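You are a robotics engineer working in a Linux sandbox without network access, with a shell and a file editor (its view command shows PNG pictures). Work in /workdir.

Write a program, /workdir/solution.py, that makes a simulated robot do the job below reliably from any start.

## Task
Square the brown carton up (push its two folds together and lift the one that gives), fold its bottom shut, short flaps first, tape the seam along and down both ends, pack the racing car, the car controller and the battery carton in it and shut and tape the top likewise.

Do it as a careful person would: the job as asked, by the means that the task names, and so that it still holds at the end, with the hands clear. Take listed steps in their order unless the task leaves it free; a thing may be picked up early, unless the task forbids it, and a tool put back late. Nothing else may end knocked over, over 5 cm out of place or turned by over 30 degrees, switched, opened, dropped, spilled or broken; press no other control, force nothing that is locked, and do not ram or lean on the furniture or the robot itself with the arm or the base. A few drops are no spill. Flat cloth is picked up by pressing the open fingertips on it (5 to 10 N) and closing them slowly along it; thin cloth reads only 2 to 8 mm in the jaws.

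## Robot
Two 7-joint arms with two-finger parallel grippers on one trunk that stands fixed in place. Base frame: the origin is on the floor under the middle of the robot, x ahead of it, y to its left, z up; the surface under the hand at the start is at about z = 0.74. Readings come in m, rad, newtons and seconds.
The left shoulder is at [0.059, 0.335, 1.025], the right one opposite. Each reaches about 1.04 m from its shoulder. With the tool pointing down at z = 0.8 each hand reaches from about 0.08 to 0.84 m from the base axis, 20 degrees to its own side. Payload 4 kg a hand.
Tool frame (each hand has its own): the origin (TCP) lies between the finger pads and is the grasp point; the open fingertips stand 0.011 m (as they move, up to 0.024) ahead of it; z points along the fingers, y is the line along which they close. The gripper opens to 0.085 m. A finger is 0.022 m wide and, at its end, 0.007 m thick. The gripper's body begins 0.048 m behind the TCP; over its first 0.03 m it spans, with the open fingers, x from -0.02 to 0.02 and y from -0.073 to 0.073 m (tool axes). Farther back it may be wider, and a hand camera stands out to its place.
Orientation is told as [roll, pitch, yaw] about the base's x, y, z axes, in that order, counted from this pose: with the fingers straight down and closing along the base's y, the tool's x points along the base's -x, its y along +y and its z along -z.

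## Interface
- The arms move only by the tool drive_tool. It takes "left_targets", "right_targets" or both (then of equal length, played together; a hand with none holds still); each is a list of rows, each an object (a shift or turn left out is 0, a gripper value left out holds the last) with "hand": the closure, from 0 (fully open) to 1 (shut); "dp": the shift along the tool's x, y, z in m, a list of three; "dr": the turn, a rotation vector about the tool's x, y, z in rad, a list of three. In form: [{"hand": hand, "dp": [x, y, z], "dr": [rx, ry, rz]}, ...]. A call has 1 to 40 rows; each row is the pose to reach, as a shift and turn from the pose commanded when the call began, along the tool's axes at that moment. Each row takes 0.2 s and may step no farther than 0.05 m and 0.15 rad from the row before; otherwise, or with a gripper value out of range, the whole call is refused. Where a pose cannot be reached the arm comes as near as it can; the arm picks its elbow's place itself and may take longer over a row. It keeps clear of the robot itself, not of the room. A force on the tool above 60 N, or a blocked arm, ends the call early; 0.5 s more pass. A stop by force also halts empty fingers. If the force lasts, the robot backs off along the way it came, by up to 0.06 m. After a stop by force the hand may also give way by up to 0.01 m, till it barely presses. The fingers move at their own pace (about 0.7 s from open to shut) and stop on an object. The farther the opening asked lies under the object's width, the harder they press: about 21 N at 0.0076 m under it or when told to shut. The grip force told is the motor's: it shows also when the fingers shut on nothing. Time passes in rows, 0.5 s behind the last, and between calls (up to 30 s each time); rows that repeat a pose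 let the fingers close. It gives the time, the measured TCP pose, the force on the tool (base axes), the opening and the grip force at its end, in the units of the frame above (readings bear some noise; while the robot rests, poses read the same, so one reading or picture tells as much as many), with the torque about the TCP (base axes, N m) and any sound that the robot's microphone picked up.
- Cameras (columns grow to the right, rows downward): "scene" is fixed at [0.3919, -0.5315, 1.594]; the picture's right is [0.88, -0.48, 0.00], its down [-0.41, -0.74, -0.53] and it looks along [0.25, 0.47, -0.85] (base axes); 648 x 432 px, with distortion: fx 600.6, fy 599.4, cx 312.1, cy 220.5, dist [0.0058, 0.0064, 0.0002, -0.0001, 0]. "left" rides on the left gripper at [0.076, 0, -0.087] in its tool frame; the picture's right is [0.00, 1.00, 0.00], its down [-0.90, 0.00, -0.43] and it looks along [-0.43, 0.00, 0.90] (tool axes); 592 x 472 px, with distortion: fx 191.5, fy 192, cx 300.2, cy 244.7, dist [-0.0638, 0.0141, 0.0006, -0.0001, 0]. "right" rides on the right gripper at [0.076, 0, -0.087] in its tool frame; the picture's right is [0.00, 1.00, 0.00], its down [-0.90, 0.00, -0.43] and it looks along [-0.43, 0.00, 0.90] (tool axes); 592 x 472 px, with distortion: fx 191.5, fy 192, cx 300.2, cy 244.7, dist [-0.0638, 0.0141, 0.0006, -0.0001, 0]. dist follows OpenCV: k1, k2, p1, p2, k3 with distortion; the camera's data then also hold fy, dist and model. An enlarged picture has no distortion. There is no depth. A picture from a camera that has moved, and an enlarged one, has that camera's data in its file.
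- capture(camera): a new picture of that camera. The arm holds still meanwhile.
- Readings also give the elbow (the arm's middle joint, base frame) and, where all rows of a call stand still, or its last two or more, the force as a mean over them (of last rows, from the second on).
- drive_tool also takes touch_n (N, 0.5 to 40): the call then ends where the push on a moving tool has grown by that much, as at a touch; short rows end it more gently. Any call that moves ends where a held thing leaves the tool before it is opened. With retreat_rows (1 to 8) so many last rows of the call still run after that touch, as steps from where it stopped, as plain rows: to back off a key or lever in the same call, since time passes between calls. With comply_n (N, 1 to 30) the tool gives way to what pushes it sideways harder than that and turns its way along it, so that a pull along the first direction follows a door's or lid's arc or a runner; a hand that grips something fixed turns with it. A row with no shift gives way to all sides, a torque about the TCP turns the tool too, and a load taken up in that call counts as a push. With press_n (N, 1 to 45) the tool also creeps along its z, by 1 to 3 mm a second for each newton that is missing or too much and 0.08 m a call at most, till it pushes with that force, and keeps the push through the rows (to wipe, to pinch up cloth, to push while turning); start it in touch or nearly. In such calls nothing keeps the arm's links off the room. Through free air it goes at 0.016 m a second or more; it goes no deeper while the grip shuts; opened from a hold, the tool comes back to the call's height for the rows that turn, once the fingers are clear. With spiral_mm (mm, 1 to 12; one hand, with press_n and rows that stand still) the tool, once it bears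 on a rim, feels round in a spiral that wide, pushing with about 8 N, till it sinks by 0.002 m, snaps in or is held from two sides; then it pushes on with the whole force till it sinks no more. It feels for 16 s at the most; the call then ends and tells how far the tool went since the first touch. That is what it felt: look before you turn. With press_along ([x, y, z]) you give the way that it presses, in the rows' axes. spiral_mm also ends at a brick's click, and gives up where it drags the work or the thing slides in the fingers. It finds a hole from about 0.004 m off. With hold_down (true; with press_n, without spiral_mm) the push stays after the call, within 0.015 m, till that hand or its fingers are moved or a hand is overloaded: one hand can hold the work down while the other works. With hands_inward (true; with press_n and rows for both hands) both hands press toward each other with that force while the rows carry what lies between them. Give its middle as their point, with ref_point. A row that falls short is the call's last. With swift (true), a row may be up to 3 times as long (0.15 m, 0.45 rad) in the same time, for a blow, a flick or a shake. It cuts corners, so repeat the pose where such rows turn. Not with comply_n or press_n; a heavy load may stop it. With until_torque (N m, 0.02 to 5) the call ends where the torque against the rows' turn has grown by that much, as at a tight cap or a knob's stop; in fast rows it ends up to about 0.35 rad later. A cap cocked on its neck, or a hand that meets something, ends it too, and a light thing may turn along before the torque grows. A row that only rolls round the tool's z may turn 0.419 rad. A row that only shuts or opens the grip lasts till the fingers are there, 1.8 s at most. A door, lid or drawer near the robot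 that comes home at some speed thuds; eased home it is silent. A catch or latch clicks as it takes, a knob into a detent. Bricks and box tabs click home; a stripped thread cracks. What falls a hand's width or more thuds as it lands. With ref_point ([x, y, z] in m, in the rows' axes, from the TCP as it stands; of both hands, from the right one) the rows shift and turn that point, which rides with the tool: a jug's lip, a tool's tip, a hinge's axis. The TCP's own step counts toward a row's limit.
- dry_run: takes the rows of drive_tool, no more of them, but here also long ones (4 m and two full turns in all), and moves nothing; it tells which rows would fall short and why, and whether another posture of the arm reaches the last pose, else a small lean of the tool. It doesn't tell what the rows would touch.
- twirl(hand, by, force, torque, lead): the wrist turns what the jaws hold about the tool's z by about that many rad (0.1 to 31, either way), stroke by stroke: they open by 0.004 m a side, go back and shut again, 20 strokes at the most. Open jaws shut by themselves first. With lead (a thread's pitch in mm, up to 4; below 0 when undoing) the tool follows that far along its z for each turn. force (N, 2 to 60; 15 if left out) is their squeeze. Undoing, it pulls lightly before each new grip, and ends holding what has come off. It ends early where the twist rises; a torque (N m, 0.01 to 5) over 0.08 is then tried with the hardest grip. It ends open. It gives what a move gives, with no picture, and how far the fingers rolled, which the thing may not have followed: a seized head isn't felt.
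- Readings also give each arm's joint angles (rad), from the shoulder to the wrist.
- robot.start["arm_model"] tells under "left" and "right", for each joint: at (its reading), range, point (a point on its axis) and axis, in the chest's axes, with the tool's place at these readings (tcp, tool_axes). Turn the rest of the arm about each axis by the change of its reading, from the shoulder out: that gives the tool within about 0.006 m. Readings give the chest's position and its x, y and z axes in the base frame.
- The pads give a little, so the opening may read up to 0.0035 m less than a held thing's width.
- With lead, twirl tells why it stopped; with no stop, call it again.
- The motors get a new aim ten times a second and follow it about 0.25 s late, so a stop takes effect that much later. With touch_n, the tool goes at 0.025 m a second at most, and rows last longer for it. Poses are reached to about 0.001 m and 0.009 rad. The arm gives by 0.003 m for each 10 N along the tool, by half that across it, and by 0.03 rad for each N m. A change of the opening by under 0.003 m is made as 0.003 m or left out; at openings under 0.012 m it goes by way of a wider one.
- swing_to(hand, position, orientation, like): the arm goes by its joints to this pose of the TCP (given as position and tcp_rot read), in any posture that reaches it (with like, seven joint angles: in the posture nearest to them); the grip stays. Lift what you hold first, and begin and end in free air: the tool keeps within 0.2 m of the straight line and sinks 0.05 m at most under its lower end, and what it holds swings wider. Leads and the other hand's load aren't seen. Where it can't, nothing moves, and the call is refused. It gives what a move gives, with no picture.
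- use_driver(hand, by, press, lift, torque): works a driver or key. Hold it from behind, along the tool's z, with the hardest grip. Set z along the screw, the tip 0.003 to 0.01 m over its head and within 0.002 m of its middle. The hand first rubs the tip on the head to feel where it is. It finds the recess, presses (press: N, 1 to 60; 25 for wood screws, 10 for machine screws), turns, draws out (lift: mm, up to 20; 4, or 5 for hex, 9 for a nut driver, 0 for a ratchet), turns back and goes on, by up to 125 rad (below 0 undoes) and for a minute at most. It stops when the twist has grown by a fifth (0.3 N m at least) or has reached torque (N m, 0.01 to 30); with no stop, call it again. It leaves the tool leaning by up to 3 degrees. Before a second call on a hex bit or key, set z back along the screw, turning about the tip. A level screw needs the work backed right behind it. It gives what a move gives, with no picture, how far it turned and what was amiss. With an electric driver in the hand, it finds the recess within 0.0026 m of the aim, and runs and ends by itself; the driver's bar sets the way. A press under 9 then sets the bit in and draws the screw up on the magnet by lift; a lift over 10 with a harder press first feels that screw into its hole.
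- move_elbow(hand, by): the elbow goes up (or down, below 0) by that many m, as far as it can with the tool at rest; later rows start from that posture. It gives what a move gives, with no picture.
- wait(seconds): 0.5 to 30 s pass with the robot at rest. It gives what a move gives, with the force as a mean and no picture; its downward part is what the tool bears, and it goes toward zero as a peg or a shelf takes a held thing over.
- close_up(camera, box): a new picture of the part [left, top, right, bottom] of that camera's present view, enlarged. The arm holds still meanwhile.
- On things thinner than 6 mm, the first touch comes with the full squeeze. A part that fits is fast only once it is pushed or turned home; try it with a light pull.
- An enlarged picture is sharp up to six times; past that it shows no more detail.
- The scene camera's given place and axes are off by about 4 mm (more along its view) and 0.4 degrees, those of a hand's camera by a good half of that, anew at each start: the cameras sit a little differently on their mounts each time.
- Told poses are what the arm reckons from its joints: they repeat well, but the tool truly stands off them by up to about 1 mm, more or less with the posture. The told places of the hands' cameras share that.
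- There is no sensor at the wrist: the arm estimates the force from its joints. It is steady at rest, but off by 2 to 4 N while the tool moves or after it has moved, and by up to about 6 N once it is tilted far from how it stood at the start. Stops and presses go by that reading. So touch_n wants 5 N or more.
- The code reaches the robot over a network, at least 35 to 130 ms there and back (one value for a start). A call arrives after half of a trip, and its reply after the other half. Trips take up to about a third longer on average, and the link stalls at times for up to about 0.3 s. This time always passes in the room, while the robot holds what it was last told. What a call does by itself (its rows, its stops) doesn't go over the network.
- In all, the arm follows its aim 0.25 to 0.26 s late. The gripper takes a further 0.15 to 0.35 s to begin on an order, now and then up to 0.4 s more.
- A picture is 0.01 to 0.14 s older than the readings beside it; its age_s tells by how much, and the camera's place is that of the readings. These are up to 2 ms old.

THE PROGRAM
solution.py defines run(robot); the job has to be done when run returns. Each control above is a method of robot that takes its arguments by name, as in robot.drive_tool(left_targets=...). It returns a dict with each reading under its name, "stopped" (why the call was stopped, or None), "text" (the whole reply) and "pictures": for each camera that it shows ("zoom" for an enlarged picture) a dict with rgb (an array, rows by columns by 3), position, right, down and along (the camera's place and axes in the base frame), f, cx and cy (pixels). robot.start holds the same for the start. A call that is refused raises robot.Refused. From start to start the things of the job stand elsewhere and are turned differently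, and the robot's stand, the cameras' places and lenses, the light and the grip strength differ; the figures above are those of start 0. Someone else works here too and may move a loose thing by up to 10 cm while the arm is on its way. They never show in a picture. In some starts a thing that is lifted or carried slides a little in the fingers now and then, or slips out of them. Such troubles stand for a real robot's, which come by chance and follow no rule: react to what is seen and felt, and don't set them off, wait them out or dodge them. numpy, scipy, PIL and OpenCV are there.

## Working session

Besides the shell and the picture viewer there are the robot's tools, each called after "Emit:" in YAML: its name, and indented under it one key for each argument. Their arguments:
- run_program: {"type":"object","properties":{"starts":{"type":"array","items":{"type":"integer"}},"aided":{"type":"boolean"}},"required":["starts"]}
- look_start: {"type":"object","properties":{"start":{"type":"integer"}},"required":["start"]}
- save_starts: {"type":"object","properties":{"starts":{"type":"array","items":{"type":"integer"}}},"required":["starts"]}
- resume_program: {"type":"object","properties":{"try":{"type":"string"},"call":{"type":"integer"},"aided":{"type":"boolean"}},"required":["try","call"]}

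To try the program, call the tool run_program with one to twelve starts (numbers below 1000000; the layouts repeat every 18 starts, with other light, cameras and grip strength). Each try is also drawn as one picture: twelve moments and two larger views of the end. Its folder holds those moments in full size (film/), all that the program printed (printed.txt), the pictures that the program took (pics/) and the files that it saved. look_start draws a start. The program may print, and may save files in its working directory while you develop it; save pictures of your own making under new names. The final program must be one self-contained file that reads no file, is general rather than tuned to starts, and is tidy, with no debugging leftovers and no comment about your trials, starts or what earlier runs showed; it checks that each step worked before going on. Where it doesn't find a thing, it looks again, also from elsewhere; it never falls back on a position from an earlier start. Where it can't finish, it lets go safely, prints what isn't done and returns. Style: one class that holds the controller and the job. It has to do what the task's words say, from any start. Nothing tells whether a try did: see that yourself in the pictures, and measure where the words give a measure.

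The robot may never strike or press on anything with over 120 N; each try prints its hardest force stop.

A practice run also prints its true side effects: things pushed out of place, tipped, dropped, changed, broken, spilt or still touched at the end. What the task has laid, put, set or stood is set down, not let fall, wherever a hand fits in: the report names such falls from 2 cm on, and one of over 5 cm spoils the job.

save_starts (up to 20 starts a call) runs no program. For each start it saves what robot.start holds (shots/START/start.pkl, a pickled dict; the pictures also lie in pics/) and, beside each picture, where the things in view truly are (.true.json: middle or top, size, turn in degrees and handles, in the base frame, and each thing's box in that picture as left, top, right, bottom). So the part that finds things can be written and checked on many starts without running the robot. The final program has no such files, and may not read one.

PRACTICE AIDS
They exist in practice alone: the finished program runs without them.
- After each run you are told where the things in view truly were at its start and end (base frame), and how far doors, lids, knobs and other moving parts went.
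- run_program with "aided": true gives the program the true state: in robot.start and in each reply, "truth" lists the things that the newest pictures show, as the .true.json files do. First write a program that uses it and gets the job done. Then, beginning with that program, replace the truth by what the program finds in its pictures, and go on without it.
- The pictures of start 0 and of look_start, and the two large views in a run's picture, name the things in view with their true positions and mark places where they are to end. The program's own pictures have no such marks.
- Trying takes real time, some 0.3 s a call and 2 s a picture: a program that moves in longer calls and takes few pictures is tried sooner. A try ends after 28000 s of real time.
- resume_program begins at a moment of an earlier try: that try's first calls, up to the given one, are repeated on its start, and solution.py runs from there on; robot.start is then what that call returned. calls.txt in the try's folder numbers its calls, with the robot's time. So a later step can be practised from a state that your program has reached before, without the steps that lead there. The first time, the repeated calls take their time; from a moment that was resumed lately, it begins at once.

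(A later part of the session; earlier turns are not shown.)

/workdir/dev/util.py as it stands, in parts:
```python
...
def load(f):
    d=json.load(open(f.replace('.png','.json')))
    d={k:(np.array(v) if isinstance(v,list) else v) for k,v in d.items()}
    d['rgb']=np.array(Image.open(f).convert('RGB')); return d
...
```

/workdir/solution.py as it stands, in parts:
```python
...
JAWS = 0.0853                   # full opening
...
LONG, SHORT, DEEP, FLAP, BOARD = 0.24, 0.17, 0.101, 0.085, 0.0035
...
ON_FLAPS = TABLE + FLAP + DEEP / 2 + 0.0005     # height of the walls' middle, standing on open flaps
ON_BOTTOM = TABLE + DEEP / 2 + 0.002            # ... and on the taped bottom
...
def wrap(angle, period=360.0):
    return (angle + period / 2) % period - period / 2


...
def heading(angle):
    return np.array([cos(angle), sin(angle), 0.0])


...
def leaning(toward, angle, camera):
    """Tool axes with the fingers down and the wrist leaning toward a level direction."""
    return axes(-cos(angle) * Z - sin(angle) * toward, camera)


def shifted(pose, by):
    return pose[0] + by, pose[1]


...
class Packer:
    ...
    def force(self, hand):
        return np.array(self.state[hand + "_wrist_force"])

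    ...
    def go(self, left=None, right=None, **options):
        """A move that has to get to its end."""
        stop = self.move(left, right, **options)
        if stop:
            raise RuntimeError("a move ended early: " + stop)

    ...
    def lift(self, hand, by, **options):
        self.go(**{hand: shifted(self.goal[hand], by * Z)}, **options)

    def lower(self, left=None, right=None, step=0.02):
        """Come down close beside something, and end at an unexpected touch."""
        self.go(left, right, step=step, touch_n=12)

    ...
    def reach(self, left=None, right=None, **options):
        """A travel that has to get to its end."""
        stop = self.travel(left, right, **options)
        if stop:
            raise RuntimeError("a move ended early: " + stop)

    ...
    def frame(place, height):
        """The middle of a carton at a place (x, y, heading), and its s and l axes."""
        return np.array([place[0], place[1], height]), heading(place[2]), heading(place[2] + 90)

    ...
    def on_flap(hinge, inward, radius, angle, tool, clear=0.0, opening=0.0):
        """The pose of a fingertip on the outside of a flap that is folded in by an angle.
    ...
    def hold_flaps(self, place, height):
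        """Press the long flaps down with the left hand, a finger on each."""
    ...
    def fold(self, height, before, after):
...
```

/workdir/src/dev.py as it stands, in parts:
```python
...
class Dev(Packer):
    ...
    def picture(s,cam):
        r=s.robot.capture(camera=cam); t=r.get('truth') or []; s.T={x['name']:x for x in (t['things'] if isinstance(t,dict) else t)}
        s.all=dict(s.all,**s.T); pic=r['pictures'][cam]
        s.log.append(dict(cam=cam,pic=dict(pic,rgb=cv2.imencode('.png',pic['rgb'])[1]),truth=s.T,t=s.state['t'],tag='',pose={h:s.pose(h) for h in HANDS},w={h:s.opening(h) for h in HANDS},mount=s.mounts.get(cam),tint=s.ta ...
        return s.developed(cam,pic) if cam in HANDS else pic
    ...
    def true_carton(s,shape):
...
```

```bash
cd /workdir; cat dev/posture.py; cat dev/mv.py; cat dev/logs.py
```

```text
import sys,pickle,glob,numpy as np
np.set_printoptions(precision=2,suppress=True,linewidth=200)
for d in sorted(glob.glob('/workdir/runs/%s*'%sys.argv[1])):
    M=pickle.load(open(d+'/moves.pkl','rb')); print(d)
    for h in ('left','right'):
        was=False; n=0
        for m in M:
            q=m['q'][h]; bad=q[1]<0.05 or abs(q[0])>1.5
            if bad!=was and n<int(sys.argv[2]): n+=1; print('  ',h,'%.0f'%m['t'],m['where'][0],'BAD' if bad else 'ok',q[:4],m['pose'][h][0])
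            was=bad
import sys,pickle,glob,numpy as np
np.set_printoptions(precision=1,suppress=True,linewidth=200)
d=glob.glob('/workdir/runs/%s*'%sys.argv[1])[0]; M=pickle.load(open(d+'/moves.pkl','rb')); t0,t1=float(sys.argv[2]),float(sys.argv[3]); what=sys.argv[4] if len(sys.argv)>4 else 'F'
for m in M:
    if t0<=m['t']<=t1:
        o='%.1f %s:%s'%(m['t'],*(m['where'][0] if m['where'] else ('',''))); 
        for h in ('left','right'):
            if 'F' in what: o+=' %s%s w%.0f'%(h[0].upper(),m['F'][h],m['w'][h]*1e3)
            if 'p' in what: o+=' p'+np.array2string(m['pose'][h][0]*1e3,precision=0)
            if 'e' in what: o+=' e'+np.array2string((m['pose'][h][0]-m['rows'][-1][h][0])*1e3,precision=0)
            if 'q' in what: o+=' q'+np.array2string(m['q'][h],precision=2)
        print(o,(m['stop'] or '')[:50],' '.join(l[7:] for l in m['text'].split('\n') if l.startswith('heard')))
import pickle,glob,cv2,numpy as np,json,sys
from PIL import Image
def log(run):
    L=pickle.load(open(glob.glob('/workdir/runs/%s*/log.pkl'%run)[0],'rb'))
    for e in L: e['pic']['rgb']=cv2.imdecode(e['pic']['rgb'],1)
    return L
def shot(i):
    st=pickle.load(open('/workdir/shots/%d/start.pkl'%i,'rb')); T={}
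    for f in glob.glob('/workdir/shots/%d/pics/*.true.json'%i):
        t=json.load(open(f)); T.update({x['name']:x for x in (t['things'] if isinstance(t,dict) else t)})
    return st,T
def mont(ims,cols,name='/workdir/tmp/m.png',scale=1):
    h=max(i.shape[0] for i in ims); w=max(i.shape[1] for i in ims); rows=-(-len(ims)//cols); M=np.zeros((rows*h,cols*w,3),np.uint8)
    for k,i in enumerate(ims):
        if i.ndim==2: i=np.dstack([i]*3)
        M[k//cols*h:k//cols*h+i.shape[0],k%cols*w:k%cols*w+i.shape[1]]=i
    if scale!=1: M=cv2.resize(M,None,fx=scale,fy=scale,interpolation=cv2.INTER_AREA if scale<1 else cv2.INTER_NEAREST)
    Image.fromarray(M).save(name)
def proj(p,P):
    q=(np.asarray(P,float)-p['position'])@np.column_stack([p['right'],p['down'],p['along']]); n=q[...,:2]/np.maximum(q[...,2:],1e-3); r=(n**2).sum(-1,keepdims=True); d=p['dist']
    return n*(1+d[0]*r+d[1]*r*r)*[p['f'],p['fy']]+[p['cx'],p['cy']]
def orth(p,z,x0,x1,y0,y1,res=0.002):
    g=np.stack(np.meshgrid(np.arange(y1,y0,-res),np.arange(x1,x0,-res))[::-1]+(np.full((1,1),z),) if 0 else np.broadcast_arrays(np.arange(x1,x0,-res)[:,None],np.arange(y1,y0,-res)[None],z),-1)
    uv=proj(p,g).astype(np.float32); return cv2.remap(p['rgb'],uv[...,0],uv[...,1],cv2.INTER_LINEAR)
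```

```bash
cd /workdir; cat runs/059_start3/dev.txt | cut -c1-220 | tail -60; ls runs/059_start3 runs/059_start3/film
```

```text
t16 hover #6 racing car True err [-5.  -3.7 -0.7]
t21    took L [ 0.5 -1.1 -0.5] R [ 0.   0.4 -0.1] w 54.4 0.0 
t30    set L [ 0.6 -0.5 -0.9] R [-0.8 -0.7 -0.1] w 54.1 0.0 
t36 see #7 car controller 0.657 0.076 9 err [ 0.3 -1.6 -0.1] mis 0.8 
t40    hover [271.3  -0.3 296.3] L [-0.1 -0.8 -0.4] R [-0.4 -0.2 -0.3] w 67.5 0.0 
t40 hover #8 car controller True err [ 0.3 -1.6 -0.1]
t45    took L [ 0.  -0.6  0. ] R [-0.5 -0.2 -0.2] w 38.1 0.0 
t56    set L [-0.3 -1.4 -1. ] R [ 0.   0.  -0.5] w 38.1 0.0 
t63 see #9 battery carton 0.759 0.077 102 err [ 0.  -1.3  0.1] mis 1.2 
t70    hover [228.4 203.  174.3 219.    3.2 214.2 243.1 228.4 203.  124.  141.7   3.1 214.2 243.1] L [ 0.2 -1.2  0. ] R [ 0.2  0.4 -0.6] w 85.1 0.0 
t70 hover #10 battery carton True err [ 0.  -1.3  0.1]
t76    took L [-0.4 -0.9  0.9] R [ 0.2  0.1 -0.4] w 60.2 0.0 
t89    set L [ 1.1 -2.  -0.9] R [ 0.5 -0.6 -0.3] w 60.2 0.0 
t96 STEP open_carton
t100 see #11 flat 0.601 -0.249 105 True err [-1.9 -1.6 -0.7] sc 1.18 [ 5.  6. 12. 12.] -1.3 [0.07999999821186066, 0.3199999928474426] 
t105 see #12 flat 0.600 -0.249 105 True err [-2.1 -1.7 -0.8] sc 1.28 [ 5. 12. 12. 12.] -1.3 [0.019999999552965164, 0.3700000047683716] 
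t121 see #13 flat 0.477 -0.201 92 True err [-2.4  2.5  0.6] sc 1.17 [ 4.  7. 12. 12.] 0.4 [0.019999999552965164, 0.3799999952316284] 
t128    squeeze L [-5.4 35.9  9.8] R [  2.1 -36.9   0.9] w 61.4 85.8 
t131   STOP [('square_up', 831)] stopped in row 11 (left hand): the held thing
t160 see #14 lying 0.476 -0.114 92 True err [-0.3 -1.2 -0.1] sc 1.47 [ 5. 11. 12. 12.] 0.9 wall 89 z 0.828 
t160 STEP stand_carton
t161 see #15 lying 0.476 -0.115 92 True err [-0.1 -2.3 -0.1] sc 1.43 [ 6.  9. 12. 12.] 0.9 wall 89 z 0.828 
t174    squeeze L [ 2.7 23.9 -2.5] R [  4.7 -26.4   1.4] w 61.4 62.1 
t183   STOP [('stand_up', 861)] stopped in row 5 (left hand): the held thing 
t190 see #16 standing 0.503 -0.137 91 True err [-0.3  0.3  1.1] sc 1.47 [ 8. 11. 12. 12.] -0.4 wall 91 z 0.876 
t190 STEP fold
t190 see #17 standing 0.503 -0.138 91 True err [-0.5 -0.3  1.1] sc 1.48 [11. 12. 12. 12.] -0.5 wall 91 z 0.876 
t199    pinch L [-0.3 -1.7  1.1] R [-0.5  0.4 -0.5] w 3.5 0.0 
t212 see #18 standing 0.499 -0.140 19 True err [ 0.5 -0.5  0.1] sc 1.49 [11. 12. 12. 12.] 0.6 wall 90 z 0.876 
t237    r71 L [ 0.  -0.2  2.8] R [ 2.2 -3.5 12.3] w 85.1 0.0 
t240    r90 L [1.4 0.  0.1] R [ 2.6 -0.8  0.9] w 85.1 0.0 
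t250    held L [ 0.2 -1.1  3.4] R [ 2.1 -0.9 -0.6] w 50.6 0.0 
t258 see #19 bottom up 0.573 -0.050 6 False err [123.4  64.8 -48.9] sc 0.76 [1. 5. 6. 8.] 0.7 wall 88 z 0.876 bb=10 bt=5 lb=64 rb=96
t259 see #20 bottom up 0.571 -0.051 6 False err [122.3  64.7 -48.9] sc 0.77 [2. 5. 6. 7.] 1.3 wall 88 z 0.876 bb=10 bt=5 lb=64 rb=96
t265 see #21 bottom up 0.552 -0.010 34 False err [102.5 105.3 -20.5] sc 0.77 [2. 3. 5. 7.] 1.3 wall 88 z 0.876 bb=10 bt=5 lb=64 rb=96
t271 see #22 bottom up 0.399 -0.192 27 False err [-51.4 -77.6 -27.7] sc 0.97 [4. 6. 8. 9.] -1.5 wall 88 z 0.876 bb=10 bt=5 lb=64 rb=96
t276 see #23 bottom up 0.546 0.001 39 False err [ 95.9 115.4 -15.5] sc 0.79 [0. 2. 5. 9.] 1.4 wall 88 z 0.876 bb=10 bt=5 lb=64 rb=96
t276 TROUBLE the carton is not to be seen bottom up [('fold', 1226)]
t281   STOP [('let_go', 1273)] left hand out of reach, approached as far as the arm can: row 2 (row 2: the arm would meet the other arm; short by 0.011 m and 0.0 rad)
t285 STEP fold
t289 see #25 standing 0.564 -0.099 7 False err [113.8  21.5 -47.5] sc 0.77 [1. 5. 5. 6.] 0.5 wall 88 z 0.876 bb=10 bt=5 lb=64 rb=96
t290 see #26 standing 0.569 -0.097 0 False err [119.2  23.  -54.6] sc 0.77 [0. 5. 5. 8.] 1.6 wall 88 z 0.876 bb=10 bt=5 lb=64 rb=96
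t295 see #27 standing 0.462 -0.089 56 False err [11.8 31.3  0.9] sc 0.99 [ 0.  7.  9. 11.] -2.8 wall 88 z 0.876 bb=10 lb=64 rb=96
t302 see #28 standing 0.438 -0.135 53 True err [-12.6 -14.6  -1.6] sc 1.03 [ 4.  8.  9. 10.] -0.6 wall 88 z 0.876 bb=10 bt=5 lb=64 rb=96
t310    pinch L [ 0.8 -0.4  0.9] R [-0.3 -0.5 -0.6] w 3.5 0.0 
t321 see #29 standing 0.482 -0.136 17 True err [-32.7  -2.6  -2.5] sc 0.97 [ 4. 10. 10. 11.] -3.3 wall 88 z 0.876 bb=10 bt=4 lb=64 rb=88
t330    pinch L [ 0.9 -0.4 -0.2] R [ 0.2  0.2 -0.3] w 3.5 0.0 
t340 see #30 standing 0.489 -0.136 16 False err [-37.2  -6.   -3.1] sc 0.95 [ 4.  4.  7. 10.] -1.6 wall 88 z 0.876 bb=10 bt=4 lb=64 rb=88
t341 see #31 standing 0.486 -0.130 19 False err [-40.    0.4  -0. ] sc 0.97 [ 2.  5.  9. 11.] -1.0 wall 88 z 0.876 bb=10 bt=4 lb=64 rb=88
t347 see #32 standing 0.621 -0.072 -5 False err [ 94.6  58.1 -23.9] sc 0.97 [5. 6. 6. 8.] 2.1 wall 88 z 0.876 bb=10 lb=64 rb=88
t353 see #33 standing 0.499 -0.127 17 False err [-27.8   3.4  -2.1] sc 1.03 [ 1.  3. 11. 11.] -2.5 wall 88 z 0.876 bb=10 bt=4 lb=64 rb=88
t359 see #34 standing 0.502 -0.128 17 False err [-24.7   2.4  -1.9] sc 1.00 [ 2.  9. 11. 11.] -5.6 wall 88 z 0.876 bb=10 lb=64 rb=88
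t359 TROUBLE the carton is not to be seen standing [('fold', 1222)]
t366 STEP fold
t369 see #36 standing 0.489 -0.135 16 False err [-37.6  -4.9  -3. ] sc 0.96 [ 3.  6.  7. 11.] -2.2 wall 88 z 0.876 bb=10 bt=4 lb=64 rb=88
t370 see #37 standing 0.488 -0.136 16 False err [-38.2  -6.1  -3.1] sc 0.96 [ 4.  4.  7. 10.] -1.3 wall 88 z 0.876 bb=10 bt=4 lb=64 rb=88
t376 see #38 standing 0.621 -0.074 -4 False err [ 94.9  56.1 -22.9] sc 0.96 [4. 5. 8. 8.] 1.9 wall 88 z 0.876 bb=10 lb=64 rb=88
t382 see #39 standing 0.499 -0.127 17 False err [-27.8   3.5  -2.2] sc 1.03 [ 2.  5. 11. 11.] -2.5 wall 88 z 0.876 bb=10 bt=4 lb=64 rb=88
t388 see #40 standing 0.498 -0.127 16 False err [-28.3   3.2  -2.9] sc 1.01 [ 4.  6.  7. 11.] -3.2 wall 88 z 0.876 bb=10 lb=64 rb=88
t388 TROUBLE the carton is not to be seen standing [('fold', 1215)]
runs/059_start3:
calls.txt
dev.txt
film
film.png
log.pkl
moves.pkl
pics
printed.txt
solution.py

runs/059_start3/film:
00_0s.png
01_27s.png
02_45s.png
03_68s.png
04_90s.png
05_117s.png
06_153s.png
07_194s.png
08_233s.png
09_295s.png
10_353s.png
11_399s.png
```

```bash
cd /workdir; cat src/x1.py; sed -n 90,112p runs/059_start3/calls.txt | cut -c1-150; python dev/mv.py 059_start3 212 258 Fp
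```

```text
def roller(s,seam,tag):
    s.picture('right'); g=s.T.get('red tape gun'); top,S,L=seam
    if g is None: s.picture('scene'); g=s.T.get('red tape gun')
    c=np.array(g['centre']); h=np.array(g['handles'][0]); 
    try: box='%.4f %.4f %.1f'%s.true_carton('x',s.place)
    except KeyError: box='?'
    f=lambda p:np.array([(p-top)@S+END,(p-top)@L,(p-top)[2]])*1e3
    p,R=s.pose('right'); o,G=s.gun_in_hand
    print('  ',tag,'c',f(c),'h',f(h),'c_exp',f(p+R@o),'roller_exp',f(p+R@(o+G@GUN_ROLLER)),box)
    F=s.force('right'); print('       F',np.array([F@S,F@L,F[2]+4.4]),'w%.1f'%(s.opening('right')*1e3),' '.join(x[7:] for x in s.sounds[getattr(s,'ns',0):])); s.ns=len(s.sounds)
    return g
def run(robot):
    s=Dev(robot); s.place=(0.4679,-0.1722,25.5); s.gun_home=(0.538,-0.478,-14.0)
    turn=(np.diag([1.0,-1.0,-1.0])@spin(Y,GUN_SLANT)).T; s.gun_in_hand=(-turn@GUN_GRIP,turn)
    seam=s.frame(s.place,ON_FLAPS+(DEEP+BOARD)/2); gun=partial(s.gun_at,seam); wall=-END-ROLLER_RADIUS
    try:
        print(roller(s,seam,'start'))
        s.go(right=gun(-END,0.016,26),step=0.005); roller(s,seam,'up')
        s.go(right=gun(wall-0.012,0.014,22),step=0.005); roller(s,seam,'out')
        s.go(right=gun(wall-0.012,-0.008,20),step=0.005); roller(s,seam,'round')
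        s.go(right=gun(wall+0.005,-0.008,20),step=0.004); roller(s,seam,'in')
        for k in (0.02,0.032,0.044,0.056):
            s.go(right=gun(wall+0.007,-k,20),step=0.005); roller(s,seam,'down')
        for a in (44,50,54,58):
            s.go(right=gun(wall+0.003,-0.056,a)); roller(s,seam,'cut%d'%a)
            if 'snap' in ' '.join(s.sounds): break
        s.go(right=gun(wall-0.025,-0.05,a),step=0.01); s.picture('scene')
    finally: pickle.dump(s.moves,open('moves.pkl','wb'))
90 197.8 s drive_tool
91 199.1 s drive_tool
92 203.7 s drive_tool
93 205.0 s drive_tool
94 206.0 s drive_tool
95 208.3 s drive_tool
96 211.8 s drive_tool
97 211.9 s capture
98 219.3 s drive_tool
99 222.3 s drive_tool
100 227.0 s drive_tool
101 227.7 s drive_tool
102 229.3 s drive_tool
103 233.1 s drive_tool
104 237.0 s drive_tool
105 238.5 s drive_tool
106 240.2 s drive_tool
107 243.4 s drive_tool
108 244.3 s drive_tool
109 249.1 s drive_tool
110 250.4 s drive_tool
111 252.5 s drive_tool
112 258.1 s drive_tool
219.3 fold_flaps:958 L[-0.6 -1.3 -0.9] w85 p[ 592.  -89. 1044.] R[ 0.8 -1.6 -0.5] w0 p[ 341. -194. 1071.]  
222.3 fold_flaps:959 L[ 1.6 -0.6 -1.1] w85 p[ 586.  -90. 1004.] R[0.5 0.1 1.2] w0 p[ 346. -193. 1010.]  
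227.0 fold_flaps:960 L[ 7.7  5.  12.6] w86 p[ 507. -130.  948.] R[-5.  -6.8 -6.4] w0 p[ 431. -155.  944.]  
227.7 fold_flaps:961 L[ 7.8  4.7 13.4] w86 p[ 506. -130.  946.] R[-5.  -6.6 -7.7] w0 p[ 431. -156.  943.]  
229.3 fold_flaps:962 L[ 1.  -0.8  3.6] w86 p[ 500. -133.  937.] R[ 1.1  0.3 -0.1] w0 p[ 407. -162. 1079.]  
233.1 fold_flaps:963 L[ 0.4 -0.6  3.4] w85 p[ 500. -133.  937.] R[ 2.2 -0.4  0.4] w0 p[ 591. -253. 1014.]  
237.0 fold_flaps:964 L[ 0.  -0.2  2.8] w85 p[ 498. -132.  936.] R[ 2.2 -3.5 12.3] w0 p[ 562. -169.  976.]  
238.5 fold_flaps:966 L[1.4 0.  0.2] w85 p[ 499. -132. 1064.] R[ 1.8 -0.6  0.1] w0 p[ 562. -169.  968.]  
240.2 fold_flaps:967 L[1.4 0.  0.1] w85 p[ 499. -132. 1064.] R[ 2.6 -0.8  0.9] w0 p[ 561. -169.  944.]  
243.4 fold_flaps:969 L[ 0.2 -1.3 -1.4] w51 p[ 406.  -78. 1062.] R[1.9 0.6 1.1] w0 p[ 562. -169.  945.]  
244.3 fold_flaps:970 L[0.1 0.  0.4] w51 p[ 408.  -81. 1021.] R[2.  0.2 0.2] w0 p[ 561. -169.  945.]  
249.1 fold_flaps:971 L[ 1.6  3.1 38.9] w52 p[ 449. -164.  983.] R[ 2.9 -2.1 -0.4] w0 p[ 562. -170.  945.]  
250.4 hold_flaps:928 L[ 0.2 -1.1  3.4] w51 p[ 446. -162.  943.] R[ 2.1 -0.9 -0.6] w0 p[ 561. -168.  945.]  
252.5 fold_flaps:974 L[-0.1 -1.7  2.7] w51 p[ 446. -162.  942.] R[ 1.5  0.6 -0.9] w0 p[ 588. -243. 1044.]  
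```

View /workdir/runs/059_start3/film/08_233s.png

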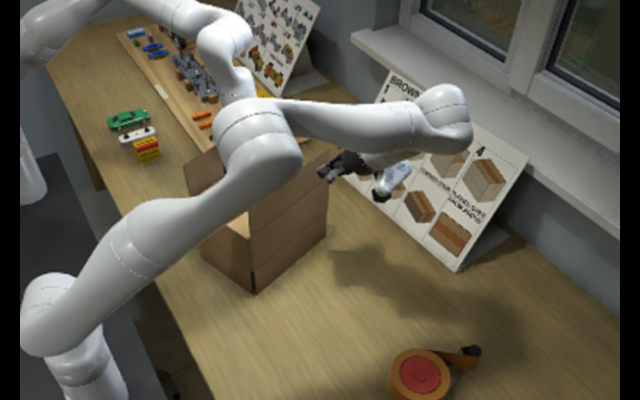

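```bash
cd /workdir; cat > dev/foldlog.py <<'E'
import sys,pickle,glob,numpy as np
np.set_printoptions(precision=1,suppress=True,linewidth=200)
for d in sorted(glob.glob('/workdir/runs/%s*'%sys.argv[1])):
    M=pickle.load(open(d+'/moves.pkl','rb')); ms=[m for m in M if m['where'] and m['where'][0][0]=='fold_flaps']
    if not ms: continue
    first=ms[0]['where'][0][1]; print(d[-14:])
    for m in ms:
        k=m['where'][0][1]-first
        if k in eval(sys.argv[2]): print('   %d t%.0f'%(k,m['t']),*['%s%s e%s'%(h[0].upper(),m['F'][h],np.round((m['pose'][h][0]-m['rows'][-1][h][0])*1e3)) for h in ('left','right')])
E
python dev/foldlog.py 059 "(2,3,4,6,8)"
```

```text
ns/059_start13
   2 t255 L[10.3  3.6 12.4] e[ 7.  2. 10.] R[-9.6 -2.3 -6.6] e[-5. -3. -6.]
   3 t256 L[ 9.5  3.8 13.4] e[ 7.  2. 12.] R[-9.1 -2.3 -7.1] e[-5. -3. -6.]
   4 t258 L[3.2 0.1 4.7] e[-0. -1.  4.] R[-0.1  1.   0.8] e[ 0. -0. -0.]
   6 t265 L[ 3.  -0.2  2.7] e[ 0. -0.  2.] R[ 1.3 -0.1  8.5] e[ 1. -0.  5.]
   8 t266 L[0.6 0.  0.7] e[0. 0. 1.] R[ 1.4 -0.1  7.7] e[ 1. -0.  4.]
uns/059_start2
   2 t258 L[ 7.9  2.2 13.5] e[7. 4. 9.] R[-5.5 -6.3 -3.2] e[-4. -2. -3.]
   3 t259 L[ 8.1  2.1 14.9] e[ 7.  4. 10.] R[-5.4 -6.6 -5.5] e[-4. -2. -4.]
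   4 t261 L[ 0.  -1.9  7.3] e[ 1. -0.  3.] R[-0.1 -1.6 -0.5] e[ 0. -0. -0.]
   6 t268 L[-1.1 -1.7  6.6] e[-1. -0.  3.] R[ 1.8 -1.7 11.6] e[0. 1. 6.]
   8 t270 L[-2.2 -1.4  2.2] e[ 1.  1. -0.] R[ 3.1 -3.7 12.1] e[1. 0. 5.]
   2 t587 L[ 5.3  3.8 14.6] e[ 7.  2. 11.] R[-7.  -3.7 -4.2] e[-4. -2. -4.]
   3 t588 L[ 5.6  4.3 15.6] e[ 8.  2. 11.] R[-6.7 -3.9 -6.5] e[-4. -2. -5.]
   4 t589 L[ 0.5 -0.2  7.1] e[ 1. -1.  4.] R[ 0.4 -1.4 -0.7] e[-0.  0.  1.]
   6 t596 L[-0.9  1.2  5.5] e[1. 0. 1.] R[ 3.2 -1.5  8.1] e[1. 0. 4.]
   8 t599 L[-2.8 -0.6  2.2] e[-0.  0. -1.] R[ 3.1 -1.1  7.5] e[1. 0. 4.]
uns/059_start3
   2 t227 L[ 7.7  5.  12.6] e[ 8.  2. 12.] R[-5.  -6.8 -6.4] e[-4. -2. -5.]
   3 t228 L[ 7.8  4.7 13.4] e[ 7.  2. 13.] R[-5.  -6.6 -7.7] e[-4. -2. -6.]
   4 t229 L[ 1.  -0.8  3.6] e[ 1. -1.  4.] R[ 1.1  0.3 -0.1] e[ 0.  1. -0.]
   6 t237 L[ 0.  -0.2  2.8] e[-1. -1.  3.] R[ 2.2 -3.5 12.3] e[ 0. -0.  8.]
   8 t238 L[1.4 0.  0.2] e[-0. -1.  1.] R[ 1.8 -0.6  0.1] e[-1.  0.  0.]
uns/059_start4
   2 t252 L[10.1  5.9 13.3] e[ 7.  3. 10.] R[-8.9 -5.5 -4.3] e[-4. -3. -4.]
   3 t253 L[10.5  6.3 15. ] e[ 7.  3. 11.] R[-8.4 -5.1 -6.4] e[-5. -3. -5.]
   4 t254 L[2.6 2.6 2.7] e[-0. -1.  4.] R[ 1.3  0.3 -0.4] e[ 0. -0.  0.]
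   6 t262 L[2.4 2.3 2.1] e[-1. -0.  3.] R[ 1.4 -2.4  8.8] e[ 1. -0.  5.]
   8 t263 L[ 0.3  0.2 -1.3] e[-1.  1.  1.] R[ 2.3 -1.2  8.1] e[1. 0. 5.]
   2 t601 L[11.3  5.3 10.5] e[ 7.  3. 10.] R[-4.5 -2.8 -5.6] e[-4. -3. -3.]
   3 t602 L[10.5  6.1 12.3] e[ 7.  4. 11.] R[-4.6 -2.5 -7. ] e[-4. -3. -4.]
   4 t604 L[4.2 2.8 2. ] e[1. 0. 3.] R[3.1 0.2 1.8] e[-0.  0. -0.]
   6 t611 L[ 2.2  3.7 -0.5] e[ 0.  1. -0.] R[ 2.8 -2.9  8.2] e[ 2. -1.  4.]
   8 t612 L[ 1.9 -0.6 -2.8] e[-0. -0. -1.] R[ 3.1 -1.8  7.8] e[ 1. -1.  4.]
uns/059_start6
   2 t226 L[ 8.8  6.3 14. ] e[ 7.  3. 10.] R[-7.9 -4.5 -6.9] e[-4. -3. -4.]
   3 t226 L[ 8.5  6.4 15.8] e[ 7.  3. 11.] R[-8.3 -4.6 -9.3] e[-5. -3. -5.]
   4 t228 L[1.4 2.2 5.5] e[1. 1. 3.] R[ 1.1  0.1 -1.1] e[-0.  0.  0.]
   6 t235 L[0.5 2.4 4.8] e[ 0. -0.  3.] R[ 1.  -3.1  8.8] e[-1.  1.  5.]
   8 t236 L[-0.7  0.7  0.3] e[-0. -0.  0.] R[ 2.4 -1.8  8.3] e[1. 0. 5.]
uns/059_start7
   2 t222 L[ 9.6  5.  13. ] e[ 7.  3. 10.] R[-8.7 -4.5 -4.7] e[-3. -4. -4.]
   3 t223 L[ 9.5  3.5 14.5] e[ 7.  3. 11.] R[-9.  -4.3 -5.2] e[-4. -4. -4.]
   4 t225 L[0.1 1.6 6.6] e[ 0. -0.  4.] R[ 1.8 -0.5  0.3] e[ 1. -1. -0.]
   6 t232 L[-0.2  1.3  6.2] e[-0. -0.  4.] R[ 1.6 -0.8 10.7] e[0. 0. 5.]
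   8 t234 L[-0.1  0.1  1. ] e[ 1.  1. -0.] R[ 1.6  0.5 10.7] e[ 0. -0.  5.]
```

```bash
cd /workdir
cat > src/x2.py <<'E'
class Fold(Dev):
    def probe(s,tag):
        s.picture('scene'); t=s.true_carton('x'); m,S,L=s.frame(s.place,0); f=lambda v:np.array([v@S,v@L,v[2]])
        fl=' '.join('%s%s=%.0f'%(n.split()[2][0],n.split()[3][0],x['now']) for n,x in sorted(s.T.items()) if 'flap' in n and abs(x['now'])>1.5)
        d=f(np.array([t[0],t[1],0])-m)*1e3 if t else np.zeros(3)
        print('%-6s box %5.1f %5.1f %5.1f z%.1f w%.0f'%(tag,d[0],d[1],wrap(t[2]-s.place[2],180) if t else 0,(s.cz-s.h)*1e3,s.th),fl,'L',f(s.force('left')),'R',f(s.force('right')))
    def fold_flaps(self, place, height):
        middle, s, l = self.frame(place, height); self.place=place; self.h=height; P=self.probe
        short_level, long_level = middle + (DEEP / 2 - BOARD) * Z, middle + DEEP / 2 * Z
        def far(angle, clear=0.0):
            tool = leaning(l, np.interp(angle,[0,60],[11,V['flean']]), -l)
            return self.on_flap(short_level + LONG / 2 * s + np.interp(angle,[0,90],V['fl']) * l, -s, 0.071, angle, tool, clear, JAWS)
        def near(angle, clear=0.0):
            angle = np.interp(angle, [-4, 25, 55, 75], [-4, 25, 73, 93])
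            radius = np.interp(angle, [30, 90], [0.069, V['nr']])
            tool = leaning(-s, np.interp(angle,[0,90],[20,V['nlean']]), heading(place[2] - 130))
            return self.on_flap(short_level - LONG / 2 * s + V['nl'] * l, s, radius, angle, tool, clear)
        def right(angle, clear=0.0):
            radius = np.interp(angle, [0, 30, 45, 60, 90], V['rr'])
            return self.on_flap(long_level - (SHORT / 2 - 0.004) * l + V['rs'] * s, l, radius, angle, leaning(-l, 45, -l), clear)
        def left(angle, clear=0.0):
            radius = np.interp(angle, [0, 60], [0.076, 0.0565])
            return self.on_flap(long_level + SHORT / 2 * l - 0.06 * s, -l, radius, angle, leaning(-s, 20, -s), clear, 0.05)
        angles = np.linspace(-4, 90, 21)
        self.reach(shifted(far(0, 0.025), 0.04 * Z), shifted(near(0, 0.025), 0.06 * Z), jaws={"left": JAWS, "right": 0})
        self.lower(far(0, 0.02), near(0, 0.02)); P('start')
        self.go([far(angle) for angle in angles[:10]], [near(angle) for angle in angles[:10]]); P('s38')
        self.go([far(angle) for angle in angles[10:]], [near(angle) for angle in angles[10:]]); P('s90')
        self.go(far(90, -0.003))
        self.go(right=[shifted(self.goal["right"], 0.04 * Z - 0.015 * s), shifted(self.goal["right"], 0.13 * Z - 0.03 * s)]); P('up')
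        self.go(right=[shifted(right(0, 0.05), 0.05 * Z - 0.08 * s), right(0, 0.03)])
        for a,b in ((0,5),(5,9),(9,13),(13,17)):
            self.go(right=[right(angle) for angle in angles[a:b]]); P('r%.0f'%angles[b-1])
        if V['early']: self.lift("left", 0.13); P('lift')
        self.go(right=[right(angle) for angle in angles[17:]] + [right(90, -0.009)], step=0.006); P('r90')
        if not V['early']: self.lift("left", 0.13); P('lift')
        self.reach(shifted(left(0, 0.028), 0.04 * Z), jaws={"left": 0.05})
        self.go(left(0, 0.025), step=0.025)
        for a,b in ((0,7),(7,14),(14,21)):
            self.go([left(angle) for angle in angles[a:b]]); P('l%.0f'%angles[b-1])
        self.hold_flaps(place, height); P('held')
        self.go(right=[shifted(self.goal["right"], 0.02 * Z), shifted(self.goal["right"], 0.1 * Z - 0.08 * l)]); P('end')
def run(robot):
    s=Fold(robot)
    try:
        s.picture('scene'); t=s.true_carton('x'); h=ON_FLAPS if s.cz>0.84 else ON_BOTTOM
        s.fold_flaps((t[0],t[1],wrap(t[2],180)),h)
    finally: pickle.dump(s.moves,open('moves.pkl','wb'))
E
cat > src/mkx.sh <<'E'
#!/bin/bash
cd /workdir; cat src/[a-g]_*.py src/dev.py src/$1.py > solution.py; echo "$2" >> solution.py
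E
chmod +x src/mkx.sh; src/mkx.sh x2 "V=dict(flean=11,fl=[0.017,0.017],nr=0.052,nlean=20,nl=0.005,rr=[0.078,0.066,0.055,0.047,0.043],rs=0.05,early=True)"; grep -n "capture" runs/059_start2/calls.txt | head -40 | tr '\n' ' '; grep "standing" runs/059_start{2,7}/dev.txt | cut -c1-100
```

```text
2:2 1.5 s capture 3:3 1.7 s capture 5:5 7.4 s capture 6:6 7.6 s capture 8:8 9.9 s capture 11:11 15.2 s capture 21:21 36.2 s capture 24:24 41.3 s capture 27:27 47.5 s capture 30:30 53.4 s capture 35:35 62.5 s capture 41:41 73.0 s capture 44:44 77.8 s capture 54:54 96.7 s capture 57:57 102.7 s capture 68:68 129.5 s capture 70:70 135.0 s capture 77:77 152.2 s capture 90:90 192.0 s capture 92:92 193.0 s capture 103:103 222.4 s capture 105:105 223.4 s capture 114:114 243.7 s capture 130:130 289.7 s capture 133:133 294.4 s capture 136:136 297.4 s capture 139:139 302.7 s capture 143:143 311.9 s capture 145:145 314.2 s capture 155:155 336.5 s capture 165:165 353.1 s capture 172:172 371.6 s capture 174:174 376.4 s capture 176:176 380.8 s capture 178:178 387.3 s capture 191:191 426.0 s capture 193:193 427.1 s capture 194:194 427.3 s capture 197:197 433.0 s capture 200:200 436.1 s capture runs/059_start2/dev.txt:t222 see #20 standing 0.503 -0.140 90 True err [0.8 0.9 0.7] sc 1.48 [12. 12
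runs/059_start2/dev.txt:t223 see #21 standing 0.503 -0.139 90 True err [0.8 1.2 0.7] sc 1.48 [12. 12
runs/059_start2/dev.txt:t244 see #22 standing 0.498 -0.141 19 True err [-0.4 -0.2  0.1] sc 1.49 [ 3.
runs/059_start7/dev.txt:t185 see #17 standing 0.502 -0.139 88 True err [0.7 0.3 0.3] sc 1.48 [12. 12
runs/059_start7/dev.txt:t186 see #18 standing 0.502 -0.139 88 True err [0.4 0.6 0.5] sc 1.47 [12. 12
runs/059_start7/dev.txt:t208 see #19 standing 0.499 -0.140 19 True err [0.1 0.9 0.2] sc 1.49 [12. 12
```

Emit:
resume_program:
  try: "059_start3"
  call: 97
  aided: true

```text
start 3: the program ran to its end; ended at 256 s after 36 calls; force stops 0; side effects: parcel back bottom is still touched; parcel front bottom is still touched; picture: runs/060_start3/film.png
truly, at the start (base frame, m): brown carton middle [0.578, -0.166, 0.742], turned -74.0 degrees; racing car middle [0.471, 0.037, 0.758], turned 15.0 degrees; brown carton inside top [0.535, -0.178, 0.828], turned -74.0 degrees; car controller middle [0.657, 0.078, 0.756], turned 9.0 degrees; battery carton middle [0.759, 0.078, 0.766], turned -78.0 degrees; spoiler middle [0.615, 0.205, 0.771], turned -90.0 degrees; brown carton left bottom flap middle [0.482, -0.157, 0.749], turned to 0.0 degrees (shut 90.0, open 0.0); brown carton front bottom flap middle [0.488, -0.191, 0.742], turned to 0.0 degrees (shut 90.0, open 0.0); lamp bar middle [0.57, 0.278, 0.76], turned -90.0 degrees; brown carton left wall middle [0.569, -0.132, 0.749], turned to 2.0 degrees (shut 90.0, open 0.0); brown carton back bottom flap middle [0.535, -0.355, 0.752], turned to 0.0 degrees (shut 90.0, open 0.0); bumper middle [0.57, 0.342, 0.762], turned -90.0 degrees; aerial tube middle [0.65, 0.335, 0.818], turned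 -90.0 degrees; brown carton right bottom flap middle [0.548, -0.388, 0.745], turned to -0.0 degrees (shut 90.0, open 0.0); brown carton back wall middle [0.625, -0.329, 0.752], turned to 178.0 degrees (shut 90.0, open 0.0); bumper middle [0.57, 0.392, 0.762], turned -90.0 degrees
truly, at the end (base frame, m): brown carton middle [0.465, -0.061, 0.876], turned -159.0 degrees; racing car middle [0.381, 0.492, 0.758], turned 0.0 degrees; brown carton inside top [0.495, -0.143, 0.921], turned -159.0 degrees; car controller middle [0.375, 0.401, 0.756], turned 0.0 degrees; battery carton middle [0.375, 0.311, 0.766], turned 180.0 degrees; brown carton right bottom flap middle [0.42, -0.172, 0.923], turned to 90.0 degrees (shut 90.0, open 0.0); brown carton back bottom flap middle [0.507, -0.185, 0.927], turned to 90.3 degrees (shut 90.0, open 0.0); brown carton front bottom flap middle [0.48, -0.102, 0.927], turned to 90.3 degrees (shut 90.0, open 0.0); brown carton right wall middle [0.379, -0.187, 0.876], turned to 88.4 degrees (shut 90.0, open 0.0); brown carton back wall middle [0.522, -0.225, 0.876], turned to 91.6 degrees (shut 90.0, open 0.0); brown carton left bottom flap middle [0.567, -0.115, 0.923], turned to 90.0 degrees (shut 90.0, open 0.0); brown carton right top flap middle [0.379, -0.186, 0.786], turned to -0.0 degrees (shut 90.0, open 0.0); brown carton left wall middle [0.607, -0.101, 0.876], turned to 88.4 degrees (shut 90.0, open 0.0); brown carton front top flap middle [0.465, -0.062, 0.783], turned to 1.0 degrees (shut 90.0, open 0.0); brown carton back top flap middle [0.522, -0.225, 0.783], turned to 0.8 degrees (shut 90.0, open 0.0); brown carton left top flap middle [0.607, -0.101, 0.787], turned to 0.0 degrees (shut 90.0, open 0.0)
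truly, parts that move: brown carton left bottom flap turns from 90 (shut) to 0 (open) degrees: 0 at the start, 0 to 91.8 on the way, 90 at the end; brown carton front bottom flap turns from 90 (shut) to 0 (open) degrees: 0 at the start, -1.5 to 90.3 on the way, 90.3 at the end; brown carton left wall turns from 90 (shut) to 0 (open) degrees: 2 at the start, 2 to 133.2 on the way, 88.4 at the end; brown carton back bottom flap turns from 90 (shut) to 0 (open) degrees: 0 at the start, -1 to 90.3 on the way, 90.3 at the end; brown carton right bottom flap turns from 90 (shut) to 0 (open) degrees: -0 at the start, -0 to 96.3 on the way, 90 at the end; brown carton back wall turns from 90 (shut) to 0 (open) degrees: 178 at the start, 46.8 to 178 on the way, 91.6 at the end; brown carton right wall turns from 90 (shut) to 0 (open) degrees: 2 at the start, 2 to 133.2 on the way, 88.4 at the end; brown carton back top flap turns from 90 (shut) to 0 (open) degrees: 0 at the start, -2.5 to 1.4 on the way, 0.8 at the end
start  box   0.0   0.0   0.0 z0.0 w90  L [ 1.  -0.9 -1.3] R [ 0.1 -0.3  1.5]
s38    box  -3.4  -4.2  -0.9 z0.0 w93 lb=34 rb=47 L [ 4.  -0.2  0.1] R [-1.6 -1.8  5.1]
s90    box   0.1  -2.2  -2.0 z0.0 w92 lb=84 rb=96 L [ 8.8 -0.   9.8] R [-7.5 -3.  -4.4]
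up     box  -6.1  -3.1  -2.0 z0.0 w92 lb=91 rb=91 L [ 1.2 -2.3  2.6] R [ 1.2 -0.7 -0.4]
r15    box  -6.9  -0.5  -2.0 z0.0 w91 bb=18 ft=2 lb=92 rb=91 L [0.7 0.3 2.1] R [ 0.9 -4.6  3.8]
r34    box  -7.5   0.4  -1.5 z0.0 w91 bb=36 ft=2 lb=92 rb=91 L [0.8 0.1 2.1] R [ 0.9 -3.7  5.8]
r52    box  -7.6   7.7  -0.6 z0.0 w90 bb=46 bt=-2 ft=6 lb=92 rb=91 L [0.9 0.3 2. ] R [ 1.9 -6.3  5.3]
r71    box  -6.2   6.7  -0.9 z0.0 w90 bb=66 bt=-2 ft=5 lb=92 rb=91 L [ 1.2 -1.6  2.1] R [ 1.3 -2.1  7.5]
lift   box  -6.1   6.4  -0.5 z0.0 w90 bb=66 bt=-2 ft=4 lb=88 rb=88 L [ 0.1 -0.3 -0.8] R [ 2.3 -1.3  8.2]
r90    box  -6.2   3.2  -0.5 z0.0 w90 bb=90 ft=2 lb=90 rb=90 L [ 0.3 -0.2 -0.8] R [ 3.  -0.7 13.3]
l24    box  -6.4  -2.1   1.5 z0.0 w88 bb=90 fb=20 lb=90 rb=90 L [-3.1  5.2  4.3] R [-0.9 -4.6 15.1]
l57    box  -5.1  -1.2   1.1 z0.0 w88 bb=90 fb=52 ft=2 lb=90 rb=90 L [1.1 0.4 7.1] R [-2.1 -2.3 15.5]
l90    box  -5.8  -0.2   1.5 z0.0 w88 bb=90 fb=86 ft=2 lb=90 rb=90 L [0.5 1.4 5.4] R [-2.  -1.7 15.5]
held   box  -5.8  -0.2   1.5 z0.0 w88 bb=90 fb=90 ft=2 lb=90 rb=90 L [ 0.8  1.7 16.1] R [-1.6 -2.  15.2]
end    box  -6.1  -1.2   1.5 z0.0 w88 bb=90 fb=90 lb=90 rb=90 L [ 1.   0.5 16.3] R [ 0.9 -1.7  0.7]
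```

```bash
cd /workdir; src/mkx.sh x2 "V=dict(flean=6,fl=[0.017,0.026],nr=0.042,nlean=28,nl=0.0,rr=[0.078,0.072,0.066,0.061,0.055],rs=0.05,early=False)"
```

```text
(no output)
```

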